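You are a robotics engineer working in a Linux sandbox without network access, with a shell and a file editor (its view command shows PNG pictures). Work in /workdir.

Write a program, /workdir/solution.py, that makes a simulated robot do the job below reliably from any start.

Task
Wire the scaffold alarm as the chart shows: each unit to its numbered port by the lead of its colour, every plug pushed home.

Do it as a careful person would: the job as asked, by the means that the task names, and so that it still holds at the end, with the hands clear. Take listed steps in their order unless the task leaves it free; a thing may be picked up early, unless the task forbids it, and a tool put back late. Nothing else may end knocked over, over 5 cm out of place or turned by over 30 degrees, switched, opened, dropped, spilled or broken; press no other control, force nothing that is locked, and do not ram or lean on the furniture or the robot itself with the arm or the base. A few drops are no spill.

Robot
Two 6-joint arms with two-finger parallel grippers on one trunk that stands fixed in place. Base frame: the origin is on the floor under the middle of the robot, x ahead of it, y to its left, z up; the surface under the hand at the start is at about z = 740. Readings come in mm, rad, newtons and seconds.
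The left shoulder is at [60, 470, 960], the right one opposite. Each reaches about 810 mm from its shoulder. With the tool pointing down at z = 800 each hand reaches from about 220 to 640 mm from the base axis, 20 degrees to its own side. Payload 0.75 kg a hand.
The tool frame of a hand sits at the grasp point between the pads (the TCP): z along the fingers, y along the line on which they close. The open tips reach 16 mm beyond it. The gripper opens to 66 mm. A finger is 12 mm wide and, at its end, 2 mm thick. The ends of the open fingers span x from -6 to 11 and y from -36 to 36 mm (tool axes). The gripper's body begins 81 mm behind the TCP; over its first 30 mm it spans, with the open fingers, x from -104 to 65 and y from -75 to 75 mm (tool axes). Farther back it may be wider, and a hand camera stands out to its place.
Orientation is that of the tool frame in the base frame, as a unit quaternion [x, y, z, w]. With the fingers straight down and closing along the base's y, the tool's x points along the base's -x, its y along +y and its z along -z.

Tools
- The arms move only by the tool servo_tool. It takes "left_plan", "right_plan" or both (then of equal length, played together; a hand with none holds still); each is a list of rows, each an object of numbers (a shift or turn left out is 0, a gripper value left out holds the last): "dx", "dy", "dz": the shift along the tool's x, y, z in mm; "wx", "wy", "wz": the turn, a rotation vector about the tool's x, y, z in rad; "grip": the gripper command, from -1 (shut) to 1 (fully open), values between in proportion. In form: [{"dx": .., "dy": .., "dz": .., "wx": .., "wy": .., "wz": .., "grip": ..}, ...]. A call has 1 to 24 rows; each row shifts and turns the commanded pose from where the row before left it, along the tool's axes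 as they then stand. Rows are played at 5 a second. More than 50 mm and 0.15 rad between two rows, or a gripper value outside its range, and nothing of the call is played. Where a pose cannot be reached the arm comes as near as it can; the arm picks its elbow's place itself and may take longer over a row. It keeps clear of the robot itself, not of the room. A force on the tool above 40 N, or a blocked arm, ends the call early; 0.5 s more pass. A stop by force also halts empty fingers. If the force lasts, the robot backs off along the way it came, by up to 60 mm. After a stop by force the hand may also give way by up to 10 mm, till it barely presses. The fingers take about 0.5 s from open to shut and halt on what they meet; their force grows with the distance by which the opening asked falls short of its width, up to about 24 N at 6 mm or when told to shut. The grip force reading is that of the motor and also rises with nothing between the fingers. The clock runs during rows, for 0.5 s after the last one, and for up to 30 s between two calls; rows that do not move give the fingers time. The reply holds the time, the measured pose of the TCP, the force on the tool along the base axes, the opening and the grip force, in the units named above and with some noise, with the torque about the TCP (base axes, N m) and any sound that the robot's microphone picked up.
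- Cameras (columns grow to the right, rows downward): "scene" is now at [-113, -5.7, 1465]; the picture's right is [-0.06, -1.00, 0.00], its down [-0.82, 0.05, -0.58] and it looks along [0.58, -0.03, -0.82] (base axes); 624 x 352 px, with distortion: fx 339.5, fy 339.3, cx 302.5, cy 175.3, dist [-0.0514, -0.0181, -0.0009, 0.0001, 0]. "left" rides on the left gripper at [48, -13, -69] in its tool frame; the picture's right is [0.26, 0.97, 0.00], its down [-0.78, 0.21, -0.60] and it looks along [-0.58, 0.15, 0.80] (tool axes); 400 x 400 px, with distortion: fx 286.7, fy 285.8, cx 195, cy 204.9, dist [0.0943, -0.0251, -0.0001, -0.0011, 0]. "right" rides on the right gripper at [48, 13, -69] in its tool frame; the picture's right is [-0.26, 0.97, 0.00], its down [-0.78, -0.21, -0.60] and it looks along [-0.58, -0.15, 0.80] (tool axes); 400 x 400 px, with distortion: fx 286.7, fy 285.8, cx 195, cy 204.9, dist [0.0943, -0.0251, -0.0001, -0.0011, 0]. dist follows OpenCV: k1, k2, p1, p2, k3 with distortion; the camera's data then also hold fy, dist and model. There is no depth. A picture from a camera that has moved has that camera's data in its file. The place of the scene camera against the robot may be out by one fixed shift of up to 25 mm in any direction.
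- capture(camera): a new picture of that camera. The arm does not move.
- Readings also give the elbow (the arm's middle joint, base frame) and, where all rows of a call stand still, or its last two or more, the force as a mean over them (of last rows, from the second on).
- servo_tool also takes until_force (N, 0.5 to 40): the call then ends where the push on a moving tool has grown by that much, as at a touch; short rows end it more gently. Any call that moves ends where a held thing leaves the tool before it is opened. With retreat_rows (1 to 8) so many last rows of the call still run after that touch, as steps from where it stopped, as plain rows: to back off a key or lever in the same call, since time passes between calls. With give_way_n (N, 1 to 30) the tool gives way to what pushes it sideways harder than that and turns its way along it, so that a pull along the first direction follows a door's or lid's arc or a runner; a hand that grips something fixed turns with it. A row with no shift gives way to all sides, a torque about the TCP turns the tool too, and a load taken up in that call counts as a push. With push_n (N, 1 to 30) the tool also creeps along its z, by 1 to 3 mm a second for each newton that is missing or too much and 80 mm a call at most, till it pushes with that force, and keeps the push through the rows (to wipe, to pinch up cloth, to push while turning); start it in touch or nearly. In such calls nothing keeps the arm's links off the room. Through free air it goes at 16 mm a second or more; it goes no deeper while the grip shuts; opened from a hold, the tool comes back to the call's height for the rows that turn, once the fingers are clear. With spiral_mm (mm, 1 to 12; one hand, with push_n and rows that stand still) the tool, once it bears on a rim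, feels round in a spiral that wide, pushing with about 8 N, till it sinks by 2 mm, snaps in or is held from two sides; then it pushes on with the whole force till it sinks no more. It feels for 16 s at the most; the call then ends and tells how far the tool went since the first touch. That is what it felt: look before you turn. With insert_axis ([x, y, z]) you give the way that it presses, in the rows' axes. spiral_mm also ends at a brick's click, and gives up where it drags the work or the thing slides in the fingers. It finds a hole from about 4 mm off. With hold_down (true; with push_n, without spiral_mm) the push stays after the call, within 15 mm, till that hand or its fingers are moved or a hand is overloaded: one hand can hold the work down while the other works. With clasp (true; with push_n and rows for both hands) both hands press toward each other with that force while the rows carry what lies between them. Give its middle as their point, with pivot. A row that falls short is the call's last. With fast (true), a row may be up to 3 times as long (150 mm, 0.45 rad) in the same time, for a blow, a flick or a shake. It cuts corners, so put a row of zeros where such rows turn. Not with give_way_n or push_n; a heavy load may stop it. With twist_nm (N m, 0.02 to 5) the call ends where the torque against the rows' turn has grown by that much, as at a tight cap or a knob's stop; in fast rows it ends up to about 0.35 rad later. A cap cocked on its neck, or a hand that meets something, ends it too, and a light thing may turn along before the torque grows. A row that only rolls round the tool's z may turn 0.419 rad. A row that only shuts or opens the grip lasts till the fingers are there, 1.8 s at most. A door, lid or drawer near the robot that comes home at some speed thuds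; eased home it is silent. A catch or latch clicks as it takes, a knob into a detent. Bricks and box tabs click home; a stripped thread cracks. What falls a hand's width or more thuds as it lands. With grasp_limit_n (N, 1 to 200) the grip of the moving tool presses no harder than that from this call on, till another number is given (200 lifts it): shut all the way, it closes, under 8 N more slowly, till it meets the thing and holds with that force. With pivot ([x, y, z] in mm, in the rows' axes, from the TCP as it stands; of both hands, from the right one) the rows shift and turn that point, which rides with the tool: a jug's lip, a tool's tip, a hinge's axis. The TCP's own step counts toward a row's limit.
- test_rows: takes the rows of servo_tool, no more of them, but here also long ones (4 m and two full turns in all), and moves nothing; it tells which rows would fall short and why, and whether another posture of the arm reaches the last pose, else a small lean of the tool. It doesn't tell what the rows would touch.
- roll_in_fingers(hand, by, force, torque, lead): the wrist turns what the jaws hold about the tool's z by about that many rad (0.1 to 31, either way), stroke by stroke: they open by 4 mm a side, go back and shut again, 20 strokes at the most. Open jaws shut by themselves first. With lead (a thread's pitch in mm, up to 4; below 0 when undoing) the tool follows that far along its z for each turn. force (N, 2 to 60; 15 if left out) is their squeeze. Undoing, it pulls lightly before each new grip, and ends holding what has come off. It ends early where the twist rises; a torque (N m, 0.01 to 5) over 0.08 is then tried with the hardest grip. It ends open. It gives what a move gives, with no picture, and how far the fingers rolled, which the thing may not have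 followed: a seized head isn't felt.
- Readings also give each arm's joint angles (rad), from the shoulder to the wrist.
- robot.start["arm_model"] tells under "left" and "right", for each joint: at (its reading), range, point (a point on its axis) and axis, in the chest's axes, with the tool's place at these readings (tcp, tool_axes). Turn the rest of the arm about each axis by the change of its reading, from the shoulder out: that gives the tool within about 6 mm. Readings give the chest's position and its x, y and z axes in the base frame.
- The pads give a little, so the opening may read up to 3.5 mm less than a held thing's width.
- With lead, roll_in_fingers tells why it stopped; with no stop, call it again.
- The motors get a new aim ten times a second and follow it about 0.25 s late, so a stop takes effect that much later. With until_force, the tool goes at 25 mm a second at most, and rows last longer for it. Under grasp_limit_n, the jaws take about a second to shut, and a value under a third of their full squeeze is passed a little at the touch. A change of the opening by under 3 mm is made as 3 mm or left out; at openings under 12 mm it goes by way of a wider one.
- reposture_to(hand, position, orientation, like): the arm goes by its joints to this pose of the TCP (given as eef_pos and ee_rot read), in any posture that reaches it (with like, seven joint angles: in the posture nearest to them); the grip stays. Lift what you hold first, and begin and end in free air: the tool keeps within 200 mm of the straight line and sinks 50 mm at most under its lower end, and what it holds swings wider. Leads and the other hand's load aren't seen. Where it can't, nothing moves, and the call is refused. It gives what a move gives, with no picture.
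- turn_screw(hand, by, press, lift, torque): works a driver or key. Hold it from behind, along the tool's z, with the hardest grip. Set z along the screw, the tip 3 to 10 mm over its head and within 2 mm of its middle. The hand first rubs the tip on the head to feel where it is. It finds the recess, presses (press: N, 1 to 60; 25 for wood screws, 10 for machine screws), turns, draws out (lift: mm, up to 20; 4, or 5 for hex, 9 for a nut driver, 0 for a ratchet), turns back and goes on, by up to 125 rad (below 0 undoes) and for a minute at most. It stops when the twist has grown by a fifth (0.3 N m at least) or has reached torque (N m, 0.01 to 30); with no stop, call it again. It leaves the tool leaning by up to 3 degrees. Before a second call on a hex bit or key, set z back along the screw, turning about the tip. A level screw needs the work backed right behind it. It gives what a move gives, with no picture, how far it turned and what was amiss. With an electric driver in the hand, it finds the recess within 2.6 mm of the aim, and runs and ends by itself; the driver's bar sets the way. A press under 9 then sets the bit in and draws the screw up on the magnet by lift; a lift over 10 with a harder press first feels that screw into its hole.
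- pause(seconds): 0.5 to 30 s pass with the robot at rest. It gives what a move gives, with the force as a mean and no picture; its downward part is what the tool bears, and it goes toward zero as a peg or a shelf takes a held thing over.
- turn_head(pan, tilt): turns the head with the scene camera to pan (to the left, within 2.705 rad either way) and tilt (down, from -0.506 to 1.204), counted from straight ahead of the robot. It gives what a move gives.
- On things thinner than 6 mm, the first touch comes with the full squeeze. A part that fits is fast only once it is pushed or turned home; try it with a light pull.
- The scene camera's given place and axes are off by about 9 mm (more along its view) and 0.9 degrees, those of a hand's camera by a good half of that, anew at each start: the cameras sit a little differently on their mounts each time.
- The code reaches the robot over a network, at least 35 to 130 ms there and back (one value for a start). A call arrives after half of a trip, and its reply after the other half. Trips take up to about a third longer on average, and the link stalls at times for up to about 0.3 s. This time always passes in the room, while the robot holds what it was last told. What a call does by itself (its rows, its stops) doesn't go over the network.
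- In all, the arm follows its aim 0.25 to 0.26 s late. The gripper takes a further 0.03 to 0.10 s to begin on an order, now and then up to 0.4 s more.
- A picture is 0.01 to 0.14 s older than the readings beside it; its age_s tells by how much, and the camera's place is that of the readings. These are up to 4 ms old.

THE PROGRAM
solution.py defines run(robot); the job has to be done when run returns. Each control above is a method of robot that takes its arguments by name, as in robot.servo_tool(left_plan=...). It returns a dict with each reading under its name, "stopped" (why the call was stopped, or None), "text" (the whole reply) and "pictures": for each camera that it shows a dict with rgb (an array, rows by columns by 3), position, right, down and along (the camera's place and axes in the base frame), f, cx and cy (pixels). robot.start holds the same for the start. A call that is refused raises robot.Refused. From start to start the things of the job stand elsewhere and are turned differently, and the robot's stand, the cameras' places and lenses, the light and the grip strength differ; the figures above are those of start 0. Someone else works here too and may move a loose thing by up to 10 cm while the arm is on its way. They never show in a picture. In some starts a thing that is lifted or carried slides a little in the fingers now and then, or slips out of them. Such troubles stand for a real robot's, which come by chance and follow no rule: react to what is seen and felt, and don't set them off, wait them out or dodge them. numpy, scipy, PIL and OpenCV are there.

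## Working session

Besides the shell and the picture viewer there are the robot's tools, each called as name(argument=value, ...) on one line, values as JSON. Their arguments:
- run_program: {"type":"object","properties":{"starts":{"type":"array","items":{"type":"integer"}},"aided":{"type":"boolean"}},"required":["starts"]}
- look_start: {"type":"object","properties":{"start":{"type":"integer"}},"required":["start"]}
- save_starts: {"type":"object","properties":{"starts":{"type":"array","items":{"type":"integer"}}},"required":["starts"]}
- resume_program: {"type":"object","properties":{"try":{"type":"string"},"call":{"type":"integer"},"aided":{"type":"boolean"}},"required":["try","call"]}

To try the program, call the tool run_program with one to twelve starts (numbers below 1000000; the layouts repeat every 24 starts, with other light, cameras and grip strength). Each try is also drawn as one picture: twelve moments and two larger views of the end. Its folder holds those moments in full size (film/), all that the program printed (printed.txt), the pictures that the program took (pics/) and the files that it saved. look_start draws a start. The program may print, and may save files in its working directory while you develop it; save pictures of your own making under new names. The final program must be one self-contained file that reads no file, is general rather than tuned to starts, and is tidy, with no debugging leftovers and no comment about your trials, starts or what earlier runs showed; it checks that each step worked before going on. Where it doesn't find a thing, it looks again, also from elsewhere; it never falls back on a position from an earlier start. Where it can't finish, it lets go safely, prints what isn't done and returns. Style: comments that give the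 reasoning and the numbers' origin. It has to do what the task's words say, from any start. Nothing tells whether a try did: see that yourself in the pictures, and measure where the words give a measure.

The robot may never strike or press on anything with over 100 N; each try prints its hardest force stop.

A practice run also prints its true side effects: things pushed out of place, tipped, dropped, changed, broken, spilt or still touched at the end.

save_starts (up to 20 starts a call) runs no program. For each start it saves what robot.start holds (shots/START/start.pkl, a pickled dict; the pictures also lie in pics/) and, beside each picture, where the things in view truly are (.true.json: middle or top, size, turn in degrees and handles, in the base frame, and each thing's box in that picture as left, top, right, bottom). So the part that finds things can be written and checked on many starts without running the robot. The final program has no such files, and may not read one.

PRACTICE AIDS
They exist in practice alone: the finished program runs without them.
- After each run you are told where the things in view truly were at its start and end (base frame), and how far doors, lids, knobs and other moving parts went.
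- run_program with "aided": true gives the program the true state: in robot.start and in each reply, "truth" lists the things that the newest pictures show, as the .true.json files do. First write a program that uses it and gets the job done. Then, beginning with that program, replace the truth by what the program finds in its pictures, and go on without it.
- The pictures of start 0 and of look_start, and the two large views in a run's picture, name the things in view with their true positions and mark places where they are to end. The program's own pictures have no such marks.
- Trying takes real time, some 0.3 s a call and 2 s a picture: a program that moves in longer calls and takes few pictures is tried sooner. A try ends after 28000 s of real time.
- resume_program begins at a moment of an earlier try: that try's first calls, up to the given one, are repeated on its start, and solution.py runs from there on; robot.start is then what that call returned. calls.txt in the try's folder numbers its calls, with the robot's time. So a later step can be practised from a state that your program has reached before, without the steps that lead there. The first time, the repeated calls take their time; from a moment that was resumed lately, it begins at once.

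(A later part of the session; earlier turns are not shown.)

```bash
cd /workdir && cat src/g_job.py
```

```text
# ---------------------------------------------------------------------------------------------
# The job

TABLE_Z = 740.0

# Poses for the left hand (the right one's are mirrored).  The first looks at the units from a safe
# height; the others see sockets from many sides, which is what tells the wrist's errors apart.
CALIBRATION_POSES = [(-170, 290, 190, 0, 0.2, 0), (-120, 350, 120, -0.6, 0.35, 0), (-95, 285, 75, 0, 0.35, 0),
                     (-120, 190, 130, 0.65, 0.35, 0), (-95, 100, 70, 0, 0.45, 0), (-100, 10, 80, 0, 0.45, -0.2),
                     (-120, 170, 115, -0.8, 0.35, 0)]
# Looking along the row from 170 mm up, a picture shows the table's whole depth and 200 mm of its length.
SWEEP_POSES = [(-140, y, 170, -np.pi / 2, 0, 0) for y in (130, 280, 430, 590)]

# A socket's funnel catches a pin 1.7 mm off.  These offsets in y and z are tried in turn: the camera
# tells the pin's height less well than its place to the side, and the soft arm leaves it 1 mm low.
PECKS = [(0, 1), (0, 3), (0, -1), (0, 1), (2, 1), (-2, 1), (0, 5), (0, -3)]
# The pin's depth, the push and the rocking across it, step by step.  A pin slides in freely for 3 mm
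# and snaps at 5 to 25 N.  It wedges at a slant of 5 degrees, which 2 mm at the fingers give it, so
# a plug that doesn't go is rocked, with enough force to overcome the joints' friction.
PUSHES = [(2, 0, 0), (4, 3, 0), (5, 7, 0), (6, 12, 0), (7, 18, 0),
          (8, 22, 7), (9, 24, 11), (9, 29, 11), (9, 29, 14), (9, 35, 11)]
# Force and rocking for pressing a latched plug up to the face, and for pulling one out, which takes
# up to 25 N and what wedging adds.
PRESSES = [(10, 0), (18, 7), (22, 7)]
PULLS = [(-8, 0), (-15, 7), (-22, 10), (-28, 10), (-34, 12)]
# The round in which it is rocked, sideways and up: mostly in the plane in which it pivots.
ROCKING = np.array([(0, 0, -1), (0, 0, -1), (0, 0.6, 0), (0, 0, 1), (0, 0, 1), (0, -0.6, 0), (0, 0, 0)])
# The cords of finished leads arch up to 80 mm over the table; fingers that pass lower hook them.
TRAVEL_HEIGHT = 105.0
# A lead takes two attempts if all goes well, and is left after this many.
MOST_ATTEMPTS = 14


class Job:
    def __init__(self, robot):
        self.robot = robot
        self.calibration = Calibration(TABLE_Z)
        self.bench = Bench(self.calibration)
        self.arms = [Arm(robot, index, self.calibration) for index in (0, 1)]
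        # The arm that is over the table, and the plug that it holds, in tool axes.
        self.busy = None
        self.held = None
        self.attempts, self.fumbles = dict.fromkeys(CHART, 0), dict.fromkeys(CHART, 0)
        self.failures = dict.fromkeys(SOCKETS, 0)
        self.pressed = set()

    # -- getting about

    def park(self, arm):
        """Put a hand up in front of its shoulder, out of the head camera's view of the row."""
        origin, site = self.calibration.site()
        pose = np.r_[(np.array([300, 400 * arm.side, TABLE_Z + 260]) - origin) @ site, 0, 0, 0]
        way = way_to(arm, self.bench, pose, 130, arm.opening) if arm is self.busy else [pose]
        try:
            if way and not arm.astray:
                arm.move(*way, step=45)
        except Failed as failure:
            print("Going by the joints instead:", failure)
            way = None
        if arm.astray or not way:
            arm.start_over(pose)
        self.busy = None

    def travel(self, arm, goal, opening=None, step=40.0, height=TRAVEL_HEIGHT):
        """Only one arm is over the table at a time."""
        if self.busy not in (None, arm):
            self.park(self.busy)
        self.busy = arm
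        way = way_to(arm, self.bench, goal, height, max(arm.opening, opening or 0))
        if way is None:
            raise Failed(f"no clear way for the {arm.name} hand")
        arm.move(*way, step=step, opening=opening)

    def visit(self, arm, pose):
        """Take the open hand to about this pose for a look; False if it can't go there."""
        pose = arm.easiest(pose, np.arange(0, 150, 20), np.arange(-0.3, 0.31, 0.1), np.arange(0, 0.5, 0.1))
        if pose is None or self.bench.clearance(pose[None], 66.0)[0] < 8:
            return False
        try:
            self.travel(arm, pose, 66.0)
        except Failed as failure:
            print("Another view is needed:", failure)
            self.let_go()
            return False
        return True

    # -- looking

    def locate_row(self):
        for arm in self.arms:
            self.park(arm)
        for pan, tilt in ((0.0, 0.85), (0.3, 0.75), (-0.3, 0.75), (0.0, 1.0)):
            self.robot.turn_head(pan=pan, tilt=tilt)
            row, quality = find_row(View(self.robot.capture(camera="scene")["pictures"]["scene"]), TABLE_Z)
            print('row', row, quality)  #dbg
            if quality > 0.5:
                return self.calibration.set_row(*row)
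        raise Failed("the row of units was not found")

    def calibrate(self, arm):
        """Sight sockets from all calibration poses; if they don't fit together, begin anew a little aside."""
        for aside in (0 * X, -20 * X - 35 * Y + 10 * Z, -10 * X + 35 * Y + 20 * Z):
            values, sightings, counted = self.calibration.values.copy(), list(self.calibration.sightings), 0
            for pose in CALIBRATION_POSES:
                if self.visit(arm, arm.mirrored(shifted(pose, aside))):
                    view = arm.look()
                    # Until the first three pictures have settled the errors, the sockets may be predicted
                    # so far off that a label's letters pass for them; the units' outlines can't.
                    if counted < 7 and align_row(view) < 0.45:
                        continue
                    sockets = find_sockets(view, SOCKETS, 12)
                    self.calibration.add(arm, arm.joints, view, sockets)
                    counted += len(sockets)
            print('calibrated', arm.name, counted, self.calibration.fitting[arm], self.calibration.values[:4], np.concatenate(self.calibration.of(arm)) * ([1e3] * 6 + [1] * 3 + [1e3] * 3))  #dbg
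            # All poses together show some 20 sockets; a fit to false ones explains half of them at best.
            if self.calibration.fitting[arm] >= 14:
                return
            self.calibration.values, self.calibration.sightings = values, sightings
        raise Failed(f"the {arm.name} arm could not be calibrated")

    def observe(self, arm, least=CLEAR_LIKENESS):
        view = arm.look()
        view.paint = paint_maps(view)
        self.bench.take_in(view, least)
        return view

    def survey(self, spot, yaw, least=CLEAR_LIKENESS):
        """A view along yaw with spot between the open fingers, from the nearer hand that can give one."""
        pose = np.r_[spot[:2] - 90 * frame(yaw)[:2, 0], 140, yaw, 0, 0]
        for arm in sorted(self.arms, key=lambda arm: np.linalg.norm(arm.from_shoulder(pose)) - 150 * (arm is self.busy)):
            if self.visit(arm, pose):
                return self.observe(arm, least)
        return None

    def search(self, colour):
        """Look for a lead's missing plugs: where one should be, then from other sides and farther
        off, then again for anything faintly like one, and at last everywhere."""
        spots = grid([-60, -180], np.arange(-540, 541, 180))
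        for end in self.bench.seated.intersection(CHART[colour]):
            spots = spots[np.linalg.norm(spots - SOCKETS[end][:2], axis=1) < LEAD_LENGTH + 90]
        for least, count in ((CLEAR_LIKENESS, 12), (FAINT_LIKENESS, 3), (CLEAR_LIKENESS - 0.07, 3 * len(spots))):
            done = set()
            while self.bench.missing(colour) and len(done) < count:
                trace = self.bench.trace(colour)
                views = {(*spot, yaw) for spot in (trace.place[:2], *spots) for yaw in (-np.pi / 2, 0.0, np.pi / 2)}
                view = min(views - done,
                           key=lambda view: np.linalg.norm(view[:2] - trace.place[:2]) + 80 * abs(wrap(view[2] - trace.yaw)))
                done.add(view)
                self.survey(np.array(view[:2]), view[2], least)
                print('   search', colour, np.round(view, 1), least, [(p.place[:2].round().tolist(), round(np.degrees(p.yaw)), round(float(p.likeness), 2)) for p in self.bench.loose[colour]])  #dbg
        if self.bench.missing(colour):
            # What the fingers once missed may have been a plug after all.
            self.bench.misses = []

    def inspect(self):
        """Look at every filled socket.  Gives the best sight and the gap of each plug that isn't seen to be home."""
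        plugs, gaps = ({socket: [] for socket in self.bench.seated} for _ in range(2))
        side = self.busy.side if self.busy else 1
        for socket in sorted(plugs, key=lambda socket: -side * SOCKETS[socket][1]):
            # Seen along the row, a gap at the face lies across the picture.
            inward = -np.copysign(np.pi / 2, SOCKETS[socket][1] + self.calibration.values[1])
            for yaw, ahead in ((inward, 0), (inward, 70), (inward / 2, 0), (0.0, 0)):
                view = self.survey(SOCKETS[socket] - 55 * X - ahead * frame(yaw)[:, 0], yaw) if socket in plugs else None
                for other, (plug, gap) in socket_gaps(view, self.bench.seated).items() if view else ():
                    print('   inspect', other, round(float(plug.likeness), 2), round(-plug.place[0] - BODY_HALF[0], 1), round(gap, 1))  #dbg
                    if other in plugs:
                        plugs[other].append(plug)
                        gaps[other] += [gap] if plug.likeness > FAINT_LIKENESS else []
                        # One picture is out by 0.4 mm, so the whole limit is only allowed for three.
                        if gaps[other] and np.median(gaps[other]) < HOME_GAP * min(0.3 + len(gaps[other]) / 4, 1):
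                            del plugs[other]
        return {socket: (max(sights, key=lambda plug: plug.likeness), np.median(gaps[socket] or [0]))
                for socket, sights in plugs.items() if sights}

    # -- handling

    def options(self, plug, socket):
        """The ways to deal with a plug, the best first.  After failures the order is shaken up, so
        that the same thing isn't tried again."""
        options = options_for(self.arms, self.bench, plug, socket)
        shake = np.random.default_rng(self.failures[socket]).random(len(options)) * min(self.failures[socket], 3) * 0.4
        options = [option._replace(cost=option.cost + more + 0.15 * (option.arm is not self.busy))
                   for option, more in zip(options, shake)]
        return sorted(options, key=lambda option: option.cost)

    def approach(self, plug, socket):
        """Go over a plug and look at it from close by, till the best way to take it begins where
        the hand is.  Gives the plug as it lies now, that way, and the last view."""
        looked = view = None
        for _ in range(4):
            # A poor grasp is worse than freeing the plug by its cord, until that has been tried.
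            worst = np.inf if plug.hangs() else 8 + 3 * self.failures[socket]
            for option in [option for option in self.options(plug, socket)[:40] if option.cost < worst]:
                hover = option.arm.unwound(hover_poses(option.grasp[None])[0])
                change = np.abs(hover - option.arm.pose())
                if looked is not option.arm or np.linalg.norm(change[:3]) > 25 or np.any(change[3:] > [0.45, 0.3, 0.3]):
                    if way_to(option.arm, self.bench, hover, TRAVEL_HEIGHT, max(option.arm.opening, WAY_OPENING)):
                        break
                elif option.arm.may_go(option.grasp):
                    return plug, option, view
                print('   may not', np.degrees(option.grasp[3:]).round())  #dbg
            else:
                self.bench.lose(plug)
                raise OutOfReach(f"the {plug.colour} plug can't be taken where it lies")
            print('PLUG', plug.colour, socket, plug.place.round(), round(np.degrees(plug.yaw)), round(float(plug.likeness), 2), option.arm.name, 'cost', round(option.cost, 2), 'yaw, tilt, roll', np.degrees(option.grasp[3:]).round(), 'rest', option.rest)  #dbg
            self.travel(option.arm, hover, WAY_OPENING)
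            looked = option.arm
            # Only this view counts now.
            plug.likeness = 0.0
            view = self.observe(looked)
            near = [seen for seen in self.bench.loose[plug.colour]
                    if seen is not plug and np.linalg.norm(seen.place - plug.place) < 60]
            if plug in self.bench.loose[plug.colour]:
                self.bench.lose(plug)
            if not near:
                self.bench.misses.append(plug)
                raise Moved(f"the {plug.colour} plug is no longer where it was")
            plug = min(near, key=lambda seen: np.linalg.norm(seen.place - plug.place))
            print('   seen', plug.place.round(1), round(np.degrees(plug.yaw)), round(float(plug.likeness), 2), plug.axes[2].round(2))  #dbg
        raise Failed(f"the {plug.colour} plug doesn't show clearly")

    def line_up(self, arm, plug, down, opening):
        """Bring the fingertips over a pose at a plug, till the readings agree with it."""
        axes = descent_axes(plug, down)
        arm.move(shifted(down, 30 * axes[:, 2]), opening=opening, step=20)
        for height in (17, 21, 17, 21, 17):
            arm.move(shifted(down, height * axes[:, 2]), step=8)
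            off = (arm.pose() - down)[:3] @ axes
            print('   above', height, off.round(1))  #dbg
            if height == 17 and np.all(np.abs(off[:2]) < [4, 2.5]):
                break

    def lower(self, arm, plug, down, gaps):
        """Lower the fingers round a plug through these heights over a pose, to a light touch at the
        most.  Gives the height at which the readings then put their tips."""
        free, up = arm.force()[2], descent_axes(plug, down)[:, 2]
        for gap in gaps:
            arm.move(shifted(down, gap * up), step=8, free=gap > 5)
            height, load = (arm.pose() - down)[:3] @ up, arm.force()[2] - free
            print('   down', gap, ((arm.pose() - down)[:3] @ frame(down[3])).round(1), round(load))  #dbg
            if gap < 5 and height > gap + 1.5 and load > 3.5:
                break
        # Fingers that rub hard on the table jam as they close.
        if load > 8:
            arm.relax()
        # On a cord the tips stop at 4 mm, on a plug at 12.
        if height > max(7.5, 0 if plug.hangs() else plug.place[2] - 3):
            raise Failed(f"the fingers didn't get down beside the {plug.colour} lead")
        return height

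    def take_cord(self, pieces, spot):
        """Close a hand on one of these pieces of cord, trying up to three.  Gives that piece and the way on."""
        ways = [(piece, way_to_drag(arm, self.bench, piece, spot)) for piece in pieces for arm in self.arms]
        for _ in range(3):
            # Some chance in the choice keeps a later go from being the same as this one.
< truncated lines 258-420 >
...ket, angles, PIN_LENGTH, aside), lag, min(force, 22), 0)
                break
            places.append(self.pin_place(arm, socket))
            gain = places[-1] - places[0]
            # In the hole the first three steps gain 2 to 5 mm, on the face next to nothing.
            if len(places) == 3 and (gain[0] < 1.3 or places[-1][0] > PIN_LENGTH - 0.5):
                outcome = "missed" if -2 < places[-1][0] < 6 else "misjudged"
                if outcome == "misjudged":
                    self.learn_from_touch(arm, socket)
                break
            if np.linalg.norm(gain[1:]) > leeway:
                outcome = "slid"
                break
            if len(places) == 3:
                # With its pin in the hole, the plug pivots level between the fingers as the hand goes on.
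                self.held = self.held.pivoted(GRIP_POINT, self.slant(angles[0]) * Y)
        # A plug that was creeping in may snap at the last moment.
        arm.relax()
        return "home" if arm.heard("snap") else outcome

    def pull(self, arm):
        """Draw the held plug out of its socket.  It wedges on the way out as it does on the way in."""
        pose = arm.pose()
        lag = arm.lags_at(pose).mean(0)
        for force, rocking in PULLS:
            self.work(arm, shifted(pose, -4 * X), lag, force, rocking)
            if self.held.on(*arm.tool()).pin()[0] < 1:
                break
        arm.relax()
        if self.held.on(*arm.tool()).pin()[0] > 1:
            raise Failed(f"the {self.held.colour} plug is stuck")

    def bring(self, arm, socket):
        """Carry the held plug to a socket from above, so that it shoves no cord ahead of it."""
        self.travel(arm, self.pin_pose(socket, self.pin_angles(arm, socket), -17), step=30)

    def shed(self, arm, socket):
        """Rid the plug's front of a cord that it may have brought along: back away till the cord has
        sprung back, come again from above, and wipe down the face past the socket."""
        angles = self.pin_angles(arm, socket)
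        arm.move(self.pin_pose(socket, angles, -80), step=20)
        arm.look()  #dbg
        self.bring(arm, socket)
        arm.look()  #dbg
        wipe = np.array([self.pin_pose(socket, angles, depth, (0, z))
                         for depth, z in ((-17, 16), (-5, 16), (-5, -9), (-24, -9), (-17, 0))])
        if self.bench.clearance(wipe, arm.opening).min() > 2:
            arm.move(*wipe, step=12, free=False)

    def insert(self, arm, socket):
        self.bring(arm, socket)
        if socket in self.bench.proud:
            self.shed(arm, socket)
        self.bench.tried.add(socket)
        self.bench.proud.discard(socket)
        outcomes = Counter()
        while outcomes["jammed"] < 3 and outcomes["misjudged"] < 3 and outcomes["slid"] < 2:
            peck = outcomes["missed"] + outcomes["slid"] + outcomes["jammed"] // 2
            if peck >= len(PECKS):
                break
            self.check_held(arm)
            guess = self.held  #dbg
            # Three misses suggest that the plug has turned in the fingers; a coloured one shows that plainly.
            trust = 0.3 if peck == 3 and self.held.colour in HUES else 1.0
            self.held = fit_held(arm.look(0.0), self.held.on(*arm.tool()), trust).within(*arm.tool())
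            print('   held', arm.opening, 'pin', ((self.held.pin() - guess.pin()) @ guess.axes).round(1), 'pitch', round(np.degrees(np.arcsin(self.held.axes[:, 0] @ guess.axes[:, 2]))), round(float(self.held.likeness), 2), 'grip', ((GRIP_POINT - self.held.place) @ self.held.axes).round(1)); note(self.held, guess, socket)  #dbg
            angles = self.pin_angles(arm, socket)
            # A hard push would snap the plug in even on a cord, so that is kept for a second go.
            outcome = self.push(arm, socket, angles, PECKS[peck], np.inf if outcomes["jammed"] else 30)
            print('   ' + outcome, np.degrees(angles).round())  #dbg
            if outcome == "home":
                self.bench.seated.add(socket)
                self.held = None
                return self.release(arm, -X)
            outcomes[outcome] += 1
            if outcome in ("jammed", "slid"):
                self.pull(arm)
            arm.move(self.pin_pose(socket, angles, -8), self.pin_pose(socket, angles, -17), step=8, free=False)
            if outcome == "jammed" and outcomes[outcome] == 1:
                self.shed(arm, socket)
        raise Failed(f"the {self.held.colour} plug didn't go into {socket}")

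    def press_home(self, plug, socket):
        """Push a plug that stands proud farther in.  The fingers take its boot, which is round however
        the plug is rolled; at a tilt of 21 degrees their front edges lie flat against its body."""
        choices = [(cost + abs(tilt - 0.37), arm, tilt, roll) for arm in self.arms
                   for tilt, roll, cost in zip(TILTS, *insert_options(arm, self.bench, socket, TILTS))]
        cost, arm, *angles = min(choices, key=lambda choice: choice[0])
        if not np.isfinite(cost):
            raise Failed(f"no hand gets at {socket}")
        pose = np.r_[plug.place + (BOOT_END - 1) * plug.axes[:, 0], 0.0, angles]
        self.travel(arm, hover_poses(pose[None])[0], GRASP_OPENING)
        self.line_up(arm, plug, pose, GRASP_OPENING)
        self.lower(arm, plug, pose, (8, 3, 0))
        arm.grip(0.0)
        print('   boot', socket, arm.name, np.degrees(angles).round(), arm.opening); arm.look()  #dbg
        if arm.opening < 3:
            raise Failed(f"the fingers missed the plug in {socket}")
        pose = arm.pose()
        lag = arm.lags_at(pose).mean(0)
        for force, rocking in PRESSES:
            arm.press(shifted(pose, 2 * X), lag, GRIP_POINT, force * X + rocking * ROCKING @ frame(0.0, 0.0, pose[5]).T)
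            print('   press', force, (arm.pose() - pose)[:3].round(1), arm.force().round(), arm.sounds)  #dbg
        arm.relax()
        print('   relaxed', (arm.pose() - pose)[:3].round(1), arm.force().round(), arm.sounds)  #dbg
        self.release(arm, -X)

    def release(self, arm, away):
        """Open, and draw the fingers out along their own plane before leaving in the given direction."""
        if self.held:
            self.bench.lose(self.held.on(*arm.tool()))
            self.held = None
        arm.grip(RELEASE_OPENING)
        pose = arm.pose()
        up = frame(pose[3], 0.0, pose[5])[:, 2]
        arm.move(shifted(pose, 20 * up + 8 * away), shifted(pose, 20 * up + 40 * away + 20 * Z), step=15)

    def put_down(self, arm, rest):
        axes = hand_axes(*rest[3:])
        lowest = min((self.held.corners() - GRIP_POINT) @ axes[2])
        rest = np.r_[rest[:2], max(rest[2], -lowest) + 1, rest[3:]]
        nearby = np.linalg.norm((rest - arm.pose())[:2]) < 80
        self.travel(arm, shifted(rest, 14 * Z), step=25, height=45 if nearby else TRAVEL_HEIGHT)
        arm.move(rest, step=8, free=False)
        print('   put down', self.held.on(*arm.tool()).place.round())  #dbg
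        self.release(arm, 0 * X)

    def let_go(self, socket=None):
        """After a failure: lay down what is held, on its way to socket or else where it is, open the
        hand and lift it clear."""
        arm = self.busy
        try:
            if self.held and arm.opening > NARROWEST_HOLD:
                pose, turned = arm.pose(), np.pi * (self.held.axes[0, 0] > 0)
                rest = np.r_[min(pose[0], -85), pose[1], 7, pose[3:5], 0]
                if socket:
                    spots = resting_spots(self.arms, self.bench, self.held.on(*arm.tool()), socket)
                    level = np.clip(self.held.pitch * np.cos(turned), 0, 0.6)
                    better, cost = resting_pose(arm, self.bench, spots, turned, level)
                    rest = better if np.isfinite(cost) else rest
                self.put_down(arm, rest)
        except Failed as failure:
            print("Letting go where the hand is:", failure)
        try:
            if self.held or arm and arm.pose()[2] < 45:
                self.release(arm, -X * (arm.pose()[0] > -60))
        except Failed as failure:
            print("The hand is not clear yet:", failure)
        if arm and arm.astray:
            self.park(arm)

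    # -- the order of work

    def next_lead(self):
        """A plug that is about to be buried goes first, then a lead's second end.  Else it is the lead
        nearest the row, so that none is dragged over another, unless it would bar the way to the next
        port or to a loose plug.  What is left for later gets buried, so only many failures put a lead back."""
        def cost(colour):
            sockets, plugs = self.bench.open_sockets(colour), self.bench.loose[colour] or [self.bench.trace(colour)]
            nearness, urgent = np.mean([plug.place[0] for plug in plugs]), any(map(self.bench.threatened, plugs))
            barring = sum(hindrance(self.arms, self.bench, socket) for socket in sockets if socket in PORT_Y)
            barring += 6 * any(map(self.bench.overhangs, sockets))
            failures = max(sum(self.failures[socket] for socket in sockets) - 4, 0)
            return 500 * len(sockets) - 700 * urgent - nearness + 150 * barring + 200 * failures

        leads = [colour for colour in CHART if self.bench.open_sockets(colour) and self.attempts[colour] < MOST_ATTEMPTS]
        return min(leads, key=cost) if leads else None

    def next_end(self, colour):
        """The easier of a lead's loose plugs, and its socket: left plug to left socket, right to right."""
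        plugs = sorted(self.bench.loose[colour], key=lambda plug: plug.place[1])
        sockets = sorted(self.bench.open_sockets(colour), key=lambda socket: SOCKETS[socket][1])
        if len(plugs) == 1:
            sockets.sort(key=lambda socket: np.linalg.norm(SOCKETS[socket] - plugs[0].place))

        ends = list(zip(plugs, sockets))
        costs = [min([option.cost for option in self.options(*end)], default=50) for end in ends]

        def cost(index):
            # A stiff cord shoves the other plug, who knows where, as its ends come together; that is
            # the worse, the harder that one is to take as it is.
            (plug, socket), (twin, _) = ends[index], ends[index - 1]
            shove = max(np.linalg.norm(twin.place - plug.place) - np.linalg.norm(twin.place - SOCKETS[socket]), 0)
            harm = shove / 100 * (1 + min(costs[index - 1], 4))
            return self.failures[socket] + costs[index] + harm - 3 * self.bench.threatened(plug)

        return ends[min(range(len(ends)), key=cost)]

    def connect(self, colour):
        """Bring one plug of this lead a step on: into its socket, or to where it can be taken there from."""
        plug, socket = self.bench.trace(colour), self.bench.open_sockets(colour)[0]
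        self.attempts[colour] += 1
        try:
            self.search(colour)
            if not self.bench.open_sockets(colour):
                return
            if not self.bench.loose[colour]:
                # Three such searches are enough.
                self.attempts[colour] += MOST_ATTEMPTS // 3
                raise OutOfReach(f"no {colour} plug is to be seen")
            plug, socket = self.next_end(colour)
            plug, option, view = self.approach(plug, socket)
            self.pick(option.arm, plug, option.grasp, view, self.failures[socket])
            if option.rest is None:
                self.bench.tow(colour, cord_end(socket))
                self.insert(option.arm, socket)
            else:
                self.bench.tow(colour, option.rest)
                self.put_down(option.arm, option.rest)
        except Failed as failure:
            print("Trying again:", failure)
            self.failures[socket] += 1
            # Three failures to get hold of a plug mean that it lies badly.
            self.fumbles[colour] += not (self.held or isinstance(failure, Moved))
            stuck = isinstance(failure, OutOfReach) or self.fumbles[colour] >= 3
            # A plug that is caught on another cord isn't carried any farther.
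            self.let_go(None if isinstance(failure, Hindered) else socket)
            try:
                if stuck and not plug.hangs():
                    self.fumbles[colour] = 0
                    self.drag(plug, by_boot=isinstance(failure, OutOfReach))
            except Failed as failure:
                print(f"The {colour} plug stays where it is:", failure)
                self.let_go()

    def mend(self, socket, plug, gap):
        """Deal with what was seen at a filled socket; False if all is well there.  A tug on its cord
        can draw a plug out by 2 mm while it stays latched, so it is pressed first.  One that stands
        proud even then has something under it, and is taken out again."""
        if gap > HOME_GAP and socket not in self.pressed:
            self.pressed.add(socket)
            try:
                self.press_home(plug, socket)
            except Failed as failure:
                print(f"Pressing the plug in {socket} ended early:", failure)
                self.let_go()
        elif plug.likeness < 0.3 or gap > PROUD_GAP:
            # An empty socket scores under 0.2.  Where pictures leave it open, the snap is trusted.
            print(f"The plug in {socket} is not home.")
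            self.bench.reopen(socket, plug)
            self.pressed.discard(socket)
        else:
            return False
        return True

    def prepare(self):
        self.locate_row()
        for arm in self.arms if self.calibration.values[1] > 0 else self.arms[::-1]:
            self.calibrate(arm)
            for pose in SWEEP_POSES:
                if self.visit(arm, arm.mirrored(pose)):
                    self.observe(arm)
        print('swept', {c: [(p.place[:2].round().tolist(), round(np.degrees(p.yaw)), round(float(p.likeness), 2)) for p in ps] for c, ps in self.bench.loose.items()})  #dbg
        for colour in CHART:
            if not self.bench.loose[colour]:
                self.search(colour)

    def wire(self):
        """Plug in all leads, then look them over, and mend what a tug on a cord has undone."""
        for _ in range(6):
            while colour := self.next_lead():
                self.connect(colour)
            if not any([self.mend(socket, *sight) for socket, sight in self.inspect().items()]):
                break


def run(robot):
    job = Job(robot)
    try:
        job.prepare()
        job.wire()
    except (Failed, robot.Refused) as failure:
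        print("Giving up:", failure)
    try:
        if job.held:
            job.let_go()
        if job.busy:
            job.park(job.busy)
    except (Failed, robot.Refused) as failure:
        print("The hand could not be put away:", failure)
    missing = [f"{colour} into {socket}" for colour in CHART for socket in job.bench.open_sockets(colour)]
    print("Not done: " + ", ".join(missing) if missing else "All sixteen plugs are home.")
```

```bash
cd /workdir && cat dev/t81.py; cat dev/mont.py; for d in runs/038_start*; do echo "== $d"; cat $d/printed.txt | cut -c1-170; done
```

```text
# last sight of the six sockets that the truth doesn't list: t81.py RUNPREFIX
exec(open('dev/lib.py').read())
S=['port 6','port 7','port 8','CAMERA','GATE','LAMP'];ims=[];lab=[]
for d in sorted(glob.glob(f'runs/{sys.argv[1]}*')):
    L=load(d);V=views(L);h=''.join(str(r.get('heard') or '') for n,k,r in L['calls'])
    row=[];snaps=[i+1 for i,(n,k,r) in enumerate(L['calls']) if 'snap' in str(r.get('heard') or '')];V=[v for v in V if v.meta['call']>snaps[-1]]
    for s in S:
        c=[v for v in V if v.shows(corners(seated_box(s)))>0.69 and np.linalg.norm(v.place-SOCKETS[s])<351]
        v=min(c,key=lambda v:abs(v.place[0]+40)/3+np.linalg.norm(v.place-SOCKETS[s]))
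        q=v.pixels(SOCKETS[s]-10*X);k=28*v.focal[0]/np.linalg.norm(v.place-SOCKETS[s])
        M=np.array([[64/k,0,64-q[0]*64/k],[0,64/k,64-q[1]*64/k]])
        ims.append(cv2.warpAffine(np.float32(255*(np.clip(v.rgb,0,255)/255.)**0.75),M,(128,128),flags=cv2.INTER_CUBIC));lab.append(f"{d[-4:]} {s}");row.append(v.meta['call'])
    print(d,'snaps',h.count('snap'),'pops',h.count('pop'),'views',row,'of',len(L['calls']))
mont(ims,12,labels=lab)
import sys,cv2,numpy as np
def mont(files,cols,out,scale=1,flip=True):
    ims=[]
    for f in files:
        im=cv2.imread(f) if isinstance(f,str) else f
        if flip and im.shape[0]==im.shape[1]: im=im[::-1,::-1].copy()
        if scale!=1: im=cv2.resize(im,None,fx=scale,fy=scale,interpolation=cv2.INTER_CUBIC if scale>1 else cv2.INTER_AREA)
        if isinstance(f,str): cv2.putText(im,f.split('/')[-1][:-4],(2,12),0,0.45,(0,255,255),1)
        ims.append(im)
    H=max(i.shape[0] for i in ims);W=max(i.shape[1] for i in ims)
    rows=(len(ims)+cols-1)//cols
    M=np.zeros((rows*H,cols*W,3),np.uint8)
    for k,i in enumerate(ims): M[k//cols*H:k//cols*H+i.shape[0],k%cols*W:k%cols*W+i.shape[1]]=i
    cv2.imwrite(out,M)
if __name__=='__main__':
    mont(sys.argv[4:],int(sys.argv[2]),sys.argv[1],float(sys.argv[3]))
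== runs/038_start2400
Trying again: the purple plug sits badly in the fingers
All sixteen plugs are home.
== runs/038_start2401
Trying again: stopped in row 1 (left hand): the force on the tool passed its limit at 40 N (the readings are from after the stop); the commanded pose is now the measured 
Letting go where the hand is: stopped in row 6 (left hand): the force on the tool passed its limit at 40 N (the readings are from after the stop); the commanded pose is n
All sixteen plugs are home.
== runs/038_start2402
All sixteen plugs are home.
== runs/038_start2405
All sixteen plugs are home.
== runs/038_start2409
Trying again: the orange plug sits badly in the fingers
All sixteen plugs are home.
== runs/038_start2410
Trying again: the fingers didn't get down beside the green lead
Trying again: the green plug is no longer where it was
Trying again: the green plug sits badly in the fingers
Trying again: the black plug is no longer where it was
Trying again: stopped in row 10 (right hand): the held thing left the tool; the commanded pose is now the measured one
All sixteen plugs are home.
== runs/038_start2412
Trying again: the orange plug didn't go into port 2
Trying again: the red plug can't be taken where it lies
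The red plug stays where it is: the left wrist would have to flip over
All sixteen plugs are home.
== runs/038_start2413
All sixteen plugs are home.
== runs/038_start2415
All sixteen plugs are home.
== runs/038_start2417
All sixteen plugs are home.
== runs/038_start2418
Trying again: the blue plug sits badly in the fingers
All sixteen plugs are home.
== runs/038_start2421
Trying again: the red plug can't be taken where it lies
Trying again: the fingers didn't close on the purple plug
All sixteen plugs are home.
```

```bash
cd /workdir && cat runs/038_start2401/pics/709_right.json; echo; for d in runs/038_start*; do echo "== $d $(wc -l < $d/calls.txt)"; ls $d/pics | grep png | tail -14 | tr '\n' ' '; echo; done; cat dev/lib.py
```

```text
{"position": [481.7, -465.0, 956.3], "right": [-0.9642, 0.2646, -0.0157], "down": [0.2076, 0.7906, 0.576], "along": [0.1649, 0.5521, -0.8173], "f": 286.7, "cx": 195.0, "cy": 204.9, "fy": 285.8, "dist": [0.0943, -0.0251, -0.0001, -0.0011, 0], "model": "radial", "age_s": 0.044}
== runs/038_start2400 605
559_right.png 575_left.png 580_right.png 591_right.png 600_right.png 617_left.png 619_left.png 631_left.png 647_left.png 650_left.png 653_right.png 655_right.png 657_right.png 659_right.png 
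== runs/038_start2401 655
665_left.png 668_right.png 670_right.png 687_left.png 689_left.png 691_left.png 694_left.png 696_left.png 698_left.png 700_left.png 702_left.png 705_right.png 707_right.png 709_right.png 
== runs/038_start2402 512
463_right.png 465_right.png 477_right.png 494_right.png 504_right.png 519_right.png 522_right.png 533_right.png 549_right.png 552_right.png 554_right.png 557_left.png 559_left.png 561_left.png 
== runs/038_start2405 545
489_right.png 499_right.png 516_left.png 528_left.png 545_left.png 547_left.png 559_left.png 568_left.png 584_left.png 587_left.png 589_left.png 591_left.png 594_right.png 596_right.png 
== runs/038_start2409 547
489_right.png 502_right.png 519_left.png 532_left.png 547_left.png 549_left.png 561_left.png 570_left.png 587_left.png 590_left.png 592_left.png 595_right.png 597_right.png 599_right.png 
== runs/038_start2410 637
633_left.png 636_right.png 638_right.png 640_right.png 642_right.png 645_right.png 647_right.png 649_right.png 651_right.png 683_left.png 685_left.png 688_right.png 690_right.png 692_right.png 
== runs/038_start2412 699
699_left.png 701_left.png 703_left.png 705_left.png 707_left.png 709_left.png 711_left.png 714_right.png 716_right.png 747_left.png 749_left.png 751_left.png 754_right.png 756_right.png 
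== runs/038_start2413 524
466_left.png 468_left.png 478_left.png 495_right.png 507_right.png 528_right.png 530_right.png 540_right.png 563_right.png 565_right.png 567_right.png 570_left.png 572_left.png 574_left.png 
== runs/038_start2415 558
550_left.png 567_left.png 569_left.png 571_left.png 574_right.png 576_right.png 578_right.png 580_right.png 582_right.png 600_right.png 602_right.png 605_left.png 607_left.png 609_left.png 
== runs/038_start2417 584
561_left.png 573_left.png 587_left.png 590_left.png 602_left.png 617_left.png 619_left.png 621_left.png 624_left.png 626_left.png 628_left.png 630_left.png 633_right.png 635_right.png 
== runs/038_start2418 537
468_right.png 485_right.png 489_left.png 499_left.png 516_right.png 526_right.png 544_right.png 546_right.png 558_right.png 577_right.png 579_right.png 581_right.png 584_left.png 586_left.png 
== runs/038_start2421 628
575_right.png 578_right.png 589_right.png 605_right.png 618_right.png 639_right.png 641_right.png 653_right.png 669_right.png 671_right.png 673_right.png 675_right.png 678_left.png 680_left.png 
import glob,pickle,numpy as np,time,sys,os
np.set_printoptions(precision=2,suppress=True,linewidth=170)
exec(''.join(open(f).read() for f in sorted(glob.glob('/workdir/src/*.py'))))
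def load(run):
    d=glob.glob(f'/workdir/runs/{run}*')[0] if not os.path.isdir(run) else run
    L=pickle.load(open(d+'/log.pkl','rb'))
    for n,k,r in L['calls']:
        for p in (r.get('pictures') or {}).values(): p['rgb']=cv2.imdecode(p['rgb'],1)
    return L
def views(L):
    out=[]
    for m in L['views']:
        v=View(L['calls'][m['call']-1][2]['pictures'][m['arm']]);v.place,v.axes=m['place'],m['axes'];v.mask_fingers(*m['tool'],m['opening']);v.meta=m;out.append(v)
    return out
def mont(ims,cols,out='/workdir/m1.png',scale=1,labels=None,flip=True):
    R=[]
    for i,im in enumerate(ims):
        im=np.clip(im,0,255).astype(np.uint8)
        if im.ndim==2: im=np.dstack([im]*3)
        im=im[...,::-1].copy()
        if flip: im=im[::-1,::-1].copy()
        if scale!=1: im=cv2.resize(im,None,fx=scale,fy=scale,interpolation=cv2.INTER_CUBIC if scale>1 else cv2.INTER_AREA)
        if labels is not None: cv2.putText(im,str(labels[i]),(2,12),0,0.45,(0,255,255),1)
        R.append(im)
    H=max(i.shape[0] for i in R);W=max(i.shape[1] for i in R)
    M=np.zeros(((len(R)+cols-1)//cols*H,cols*W,3),np.uint8)
    for k,i in enumerate(R): M[k//cols*H:k//cols*H+i.shape[0],k%cols*W:k%cols*W+i.shape[1]]=i
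    cv2.imwrite(out,M)
def draw(im,view,place,axes,col=(255,0,255),s=1):
    C=grid([-1,1],[-1,1],[-1,1])*BODY_HALF
    P=(view.pixels(np.vstack([C,[[13,0,0],[22,0,0],[-13,0,0],[-23,0,0]]])@axes.T+place)+0.5)*s-0.5
    for i,j in [(i,j) for i in range(8) for j in range(i) if bin(i^j).count('1')==1]+[(8,9)]:
        cv2.line(im,tuple((P[i]*16).astype(int).tolist()),tuple((P[j]*16).astype(int).tolist()),col,1,cv2.LINE_AA,4)
def unpack(o):
    v=View.__new__(View);v.rgb=cv2.imdecode(o['rgb'],1).astype(np.float32);v.clear=cv2.imdecode(o['clear'],0).astype(np.float32)/255
    v.focal,v.centre,v.lens,v.place,v.axes=o['focal'],o['centre'],o['lens'],o['place'],o['axes'];v.size=np.array(v.rgb.shape[1::-1]);return v
def crop(v,plugs,half=110,gamma=0.7,s=2):
    im=cv2.resize(np.clip(v.rgb,0,255).astype(np.uint8),None,fx=s,fy=s,interpolation=cv2.INTER_CUBIC);im=(255*(im/255.)**gamma).astype(np.uint8)
    for p,c in zip(plugs,[(0,255,255),(255,0,255),(255,255,0)]): draw(im,v,p.place,p.axes,c,s)
    u=np.clip(v.pixels(plugs[0].place[None])[0].astype(int),0,399)*s+half
    im=cv2.copyMakeBorder(im,half,half,half,half,0);return im[u[1]-half:u[1]+half,u[0]-half:u[0]+half]
```

```bash
cd /workdir && cat > dev/t84.py <<'E'
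# last inspection pictures of a final-build batch: t84.py PREFIX HAND N OUT starts...
import sys,glob,cv2,numpy as np
pre,hand,n,out=sys.argv[1:5];n=int(n);rows=[]
for s in sys.argv[5:]:
    fs=sorted(glob.glob(f'runs/{pre}_start{s}/pics/*_{hand}.png'))[-n:]
    row=[]
    for f in fs:
        im=cv2.imread(f)[::-1,::-1].copy();im=(255*(im/255.)**0.8).astype(np.uint8)
        im=cv2.resize(im,None,fx=1.3,fy=1.3,interpolation=cv2.INTER_CUBIC)
        cv2.putText(im,s+' '+f.split('/')[-1][:-4],(2,14),0,0.5,(0,255,255),1);row.append(im)
    rows.append(np.hstack(row))
cv2.imwrite(out,np.vstack(rows))
E
python3 dev/t84.py 038 right 3 m1.png 2400 2401 2402; python3 dev/t84.py 038 left 8 m2.png 2401; python3 - <<'E'
import cv2,numpy as np
m=cv2.imread('/workdir/m2.png');w=m.shape[1]//2
cv2.imwrite('/workdir/m2.png',np.vstack([m[:,:w],m[:,w:]]))
E
```

```text
(no output)
```

View /workdir/m1.png

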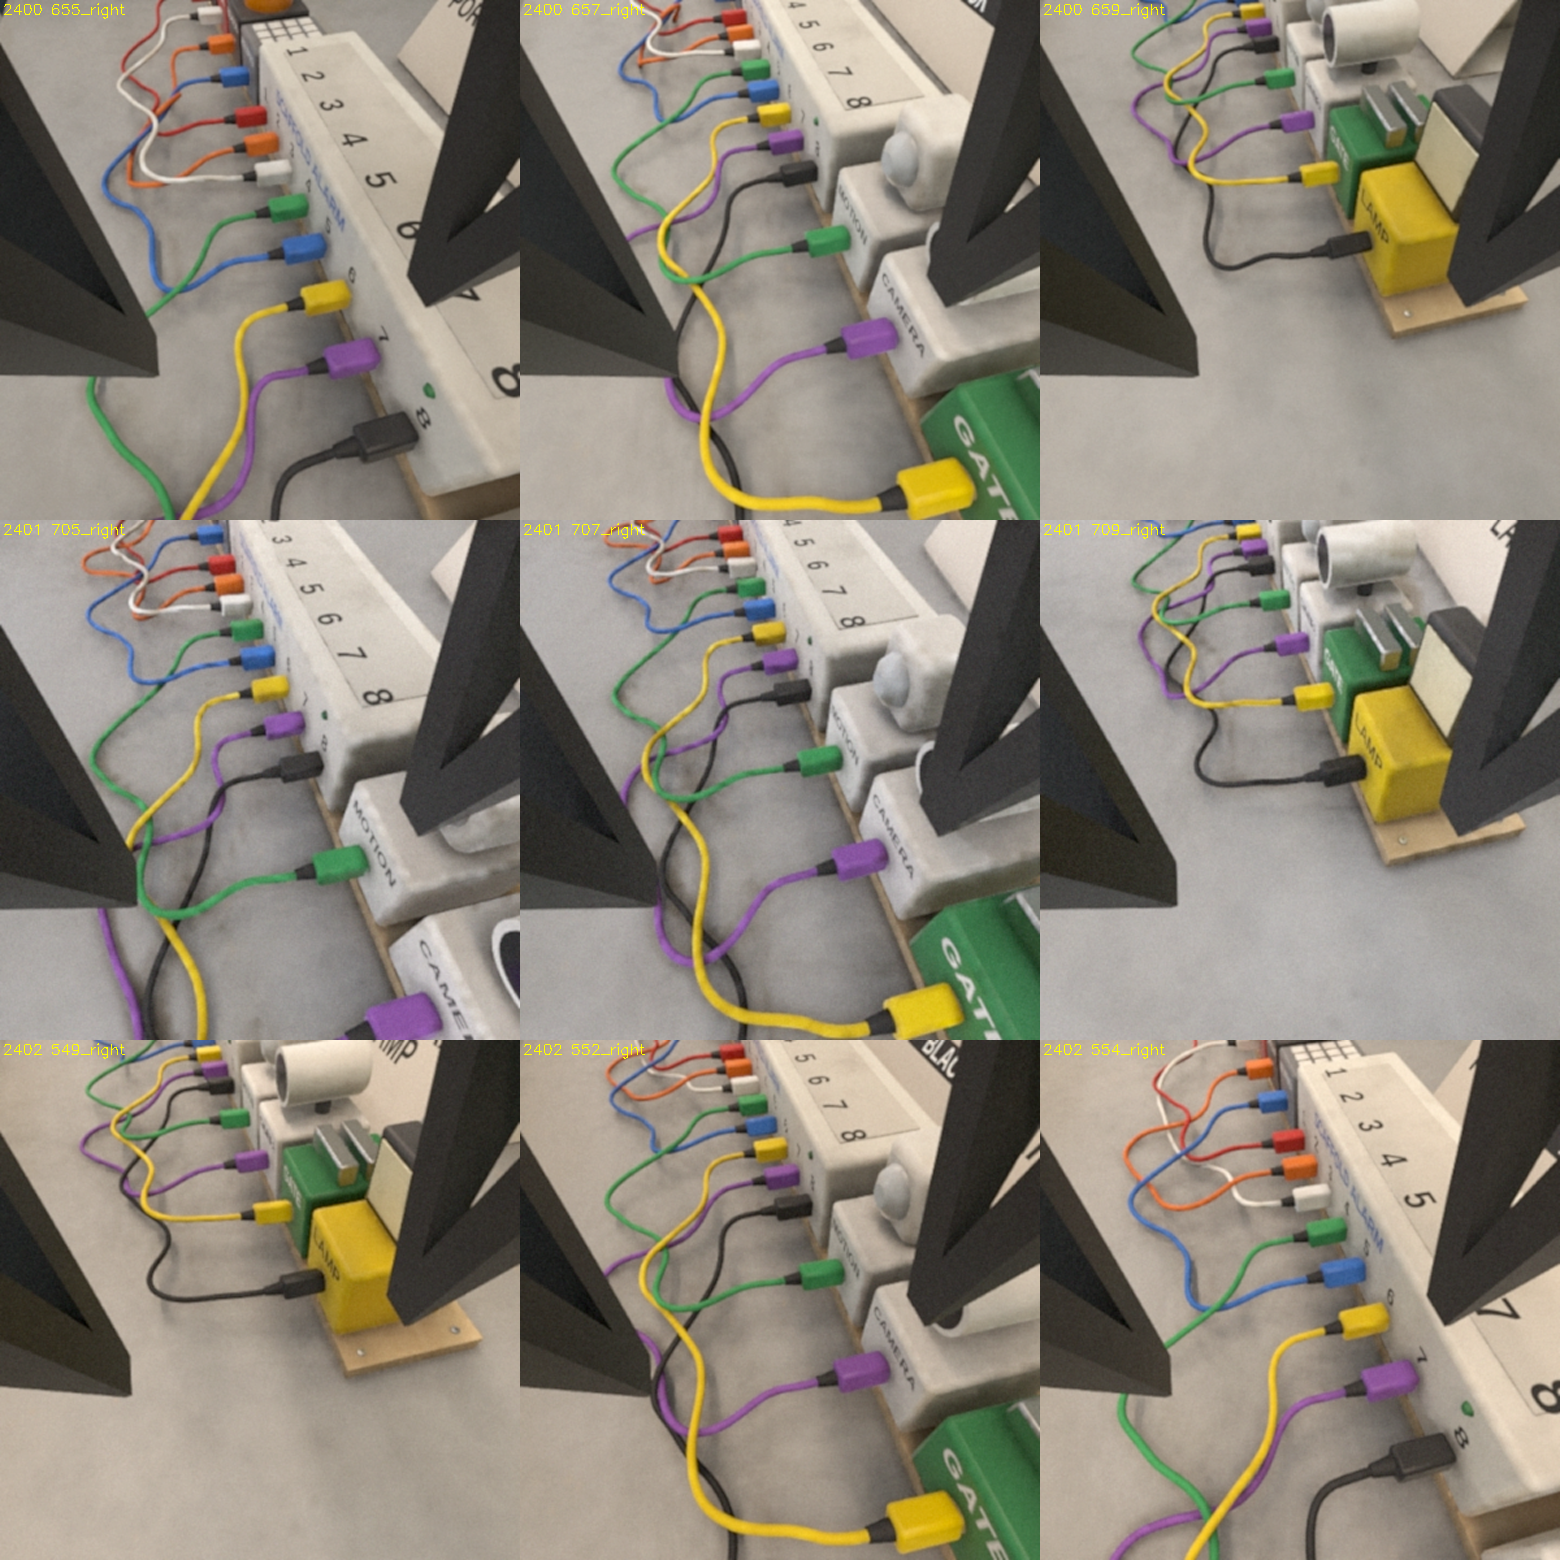

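View /workdir/m2.png

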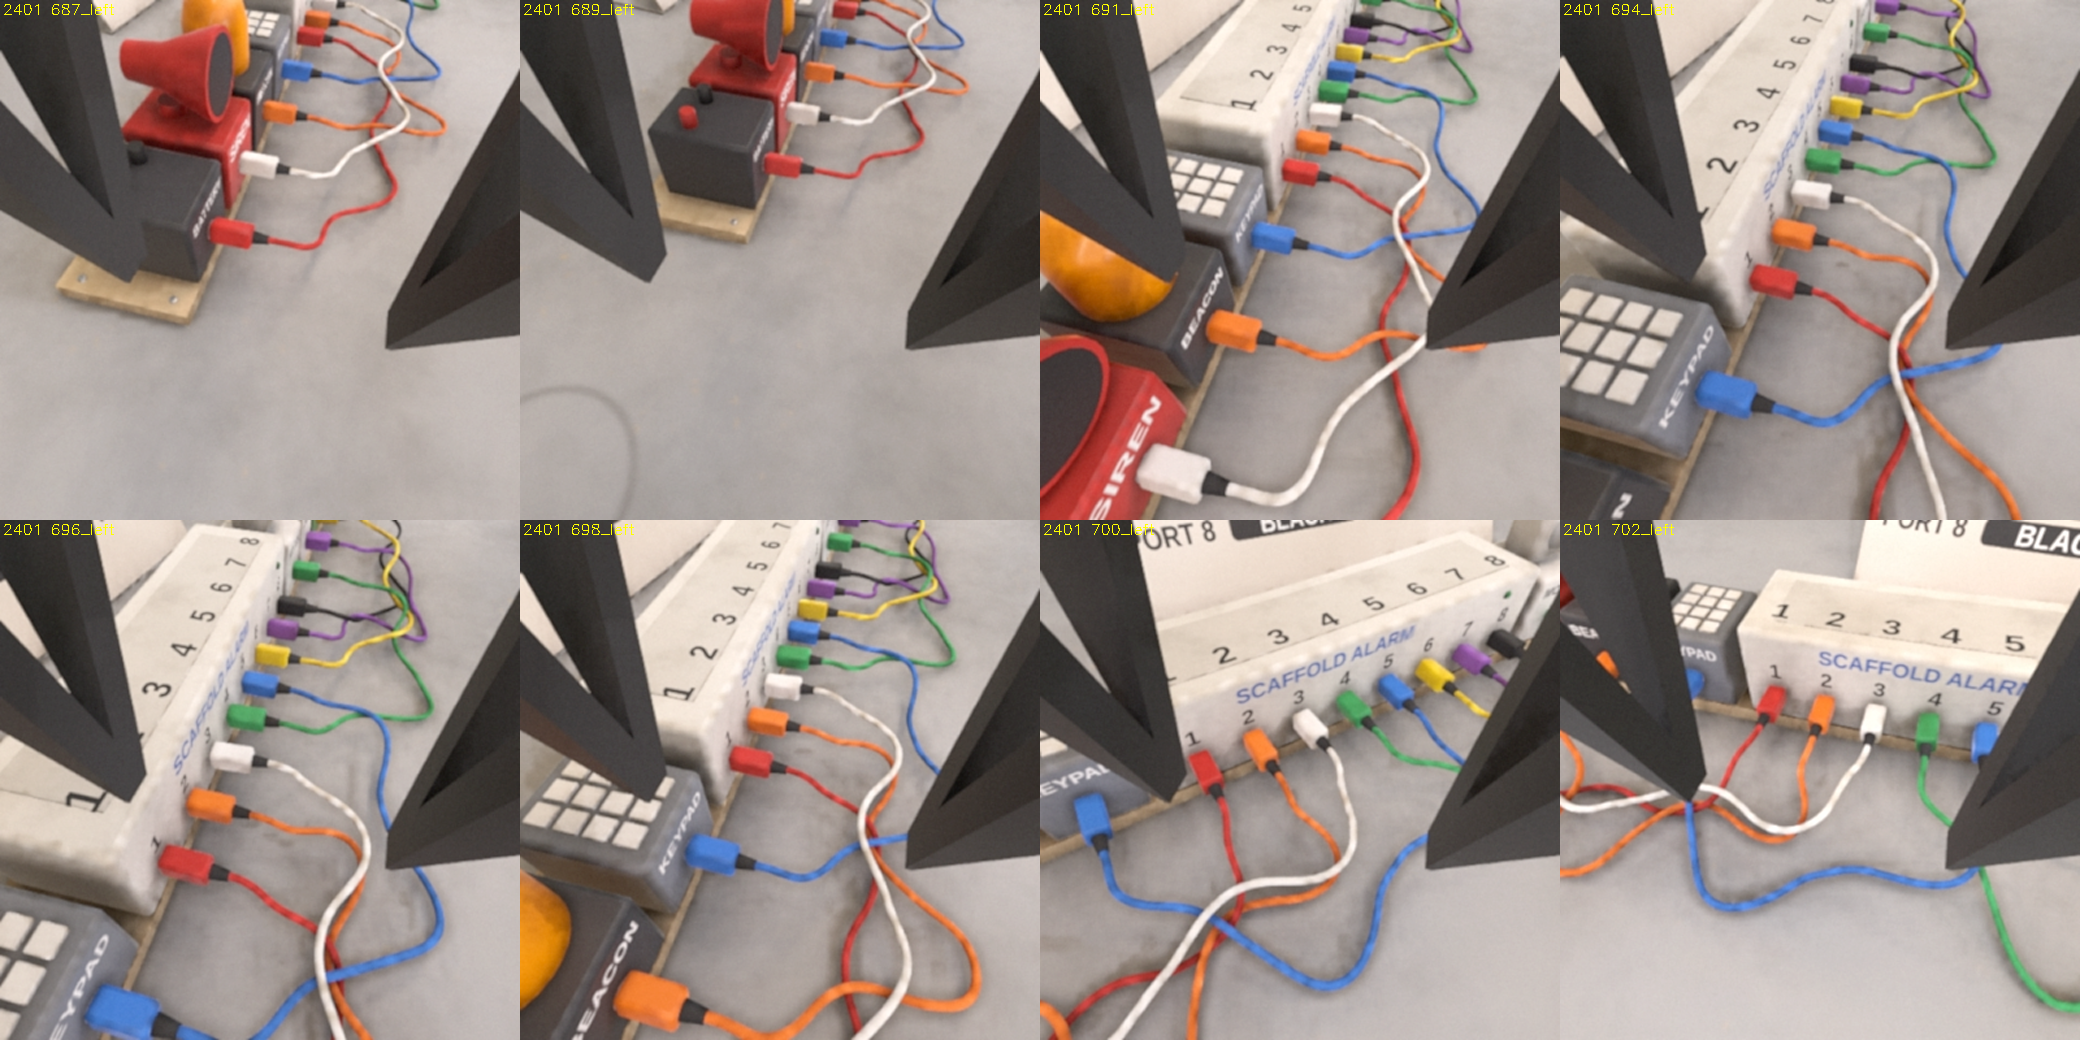

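```bash
cd /workdir && python3 dev/t84.py 038 right 3 m1.png 2405 2409 2410; python3 dev/t84.py 038 right 3 m2.png 2412 2413 2415;  python3 dev/t84.py 038 right 3 m3.png 2417 2418 2421; grep -n "HOME_GAP\|PROUD_GAP" -B3 src/a_head.py src/d_plugs.py src/e_bench.py | head -60
```

```text
src/d_plugs.py-17-CLEAR_LIKENESS, FAINT_LIKENESS = 0.62, 0.48
src/d_plugs.py-18-# Plugs that are home show level to 0.5 mm.  One on a pinched cord stands 2 mm proud, and one that
src/d_plugs.py-19-# hasn't snapped in 3 mm or more.
src/d_plugs.py:20:HOME_GAP, PROUD_GAP = 0.8, 1.6
--
src/e_bench.py-131-        for socket in self.tried - self.seated:
src/e_bench.py-132-            plug = see_socket(view, socket)
src/e_bench.py-133-            if plug and plug.likeness > least:
src/e_bench.py:134:                if face_gap(plug) < HOME_GAP and socket not in self.proud:
```

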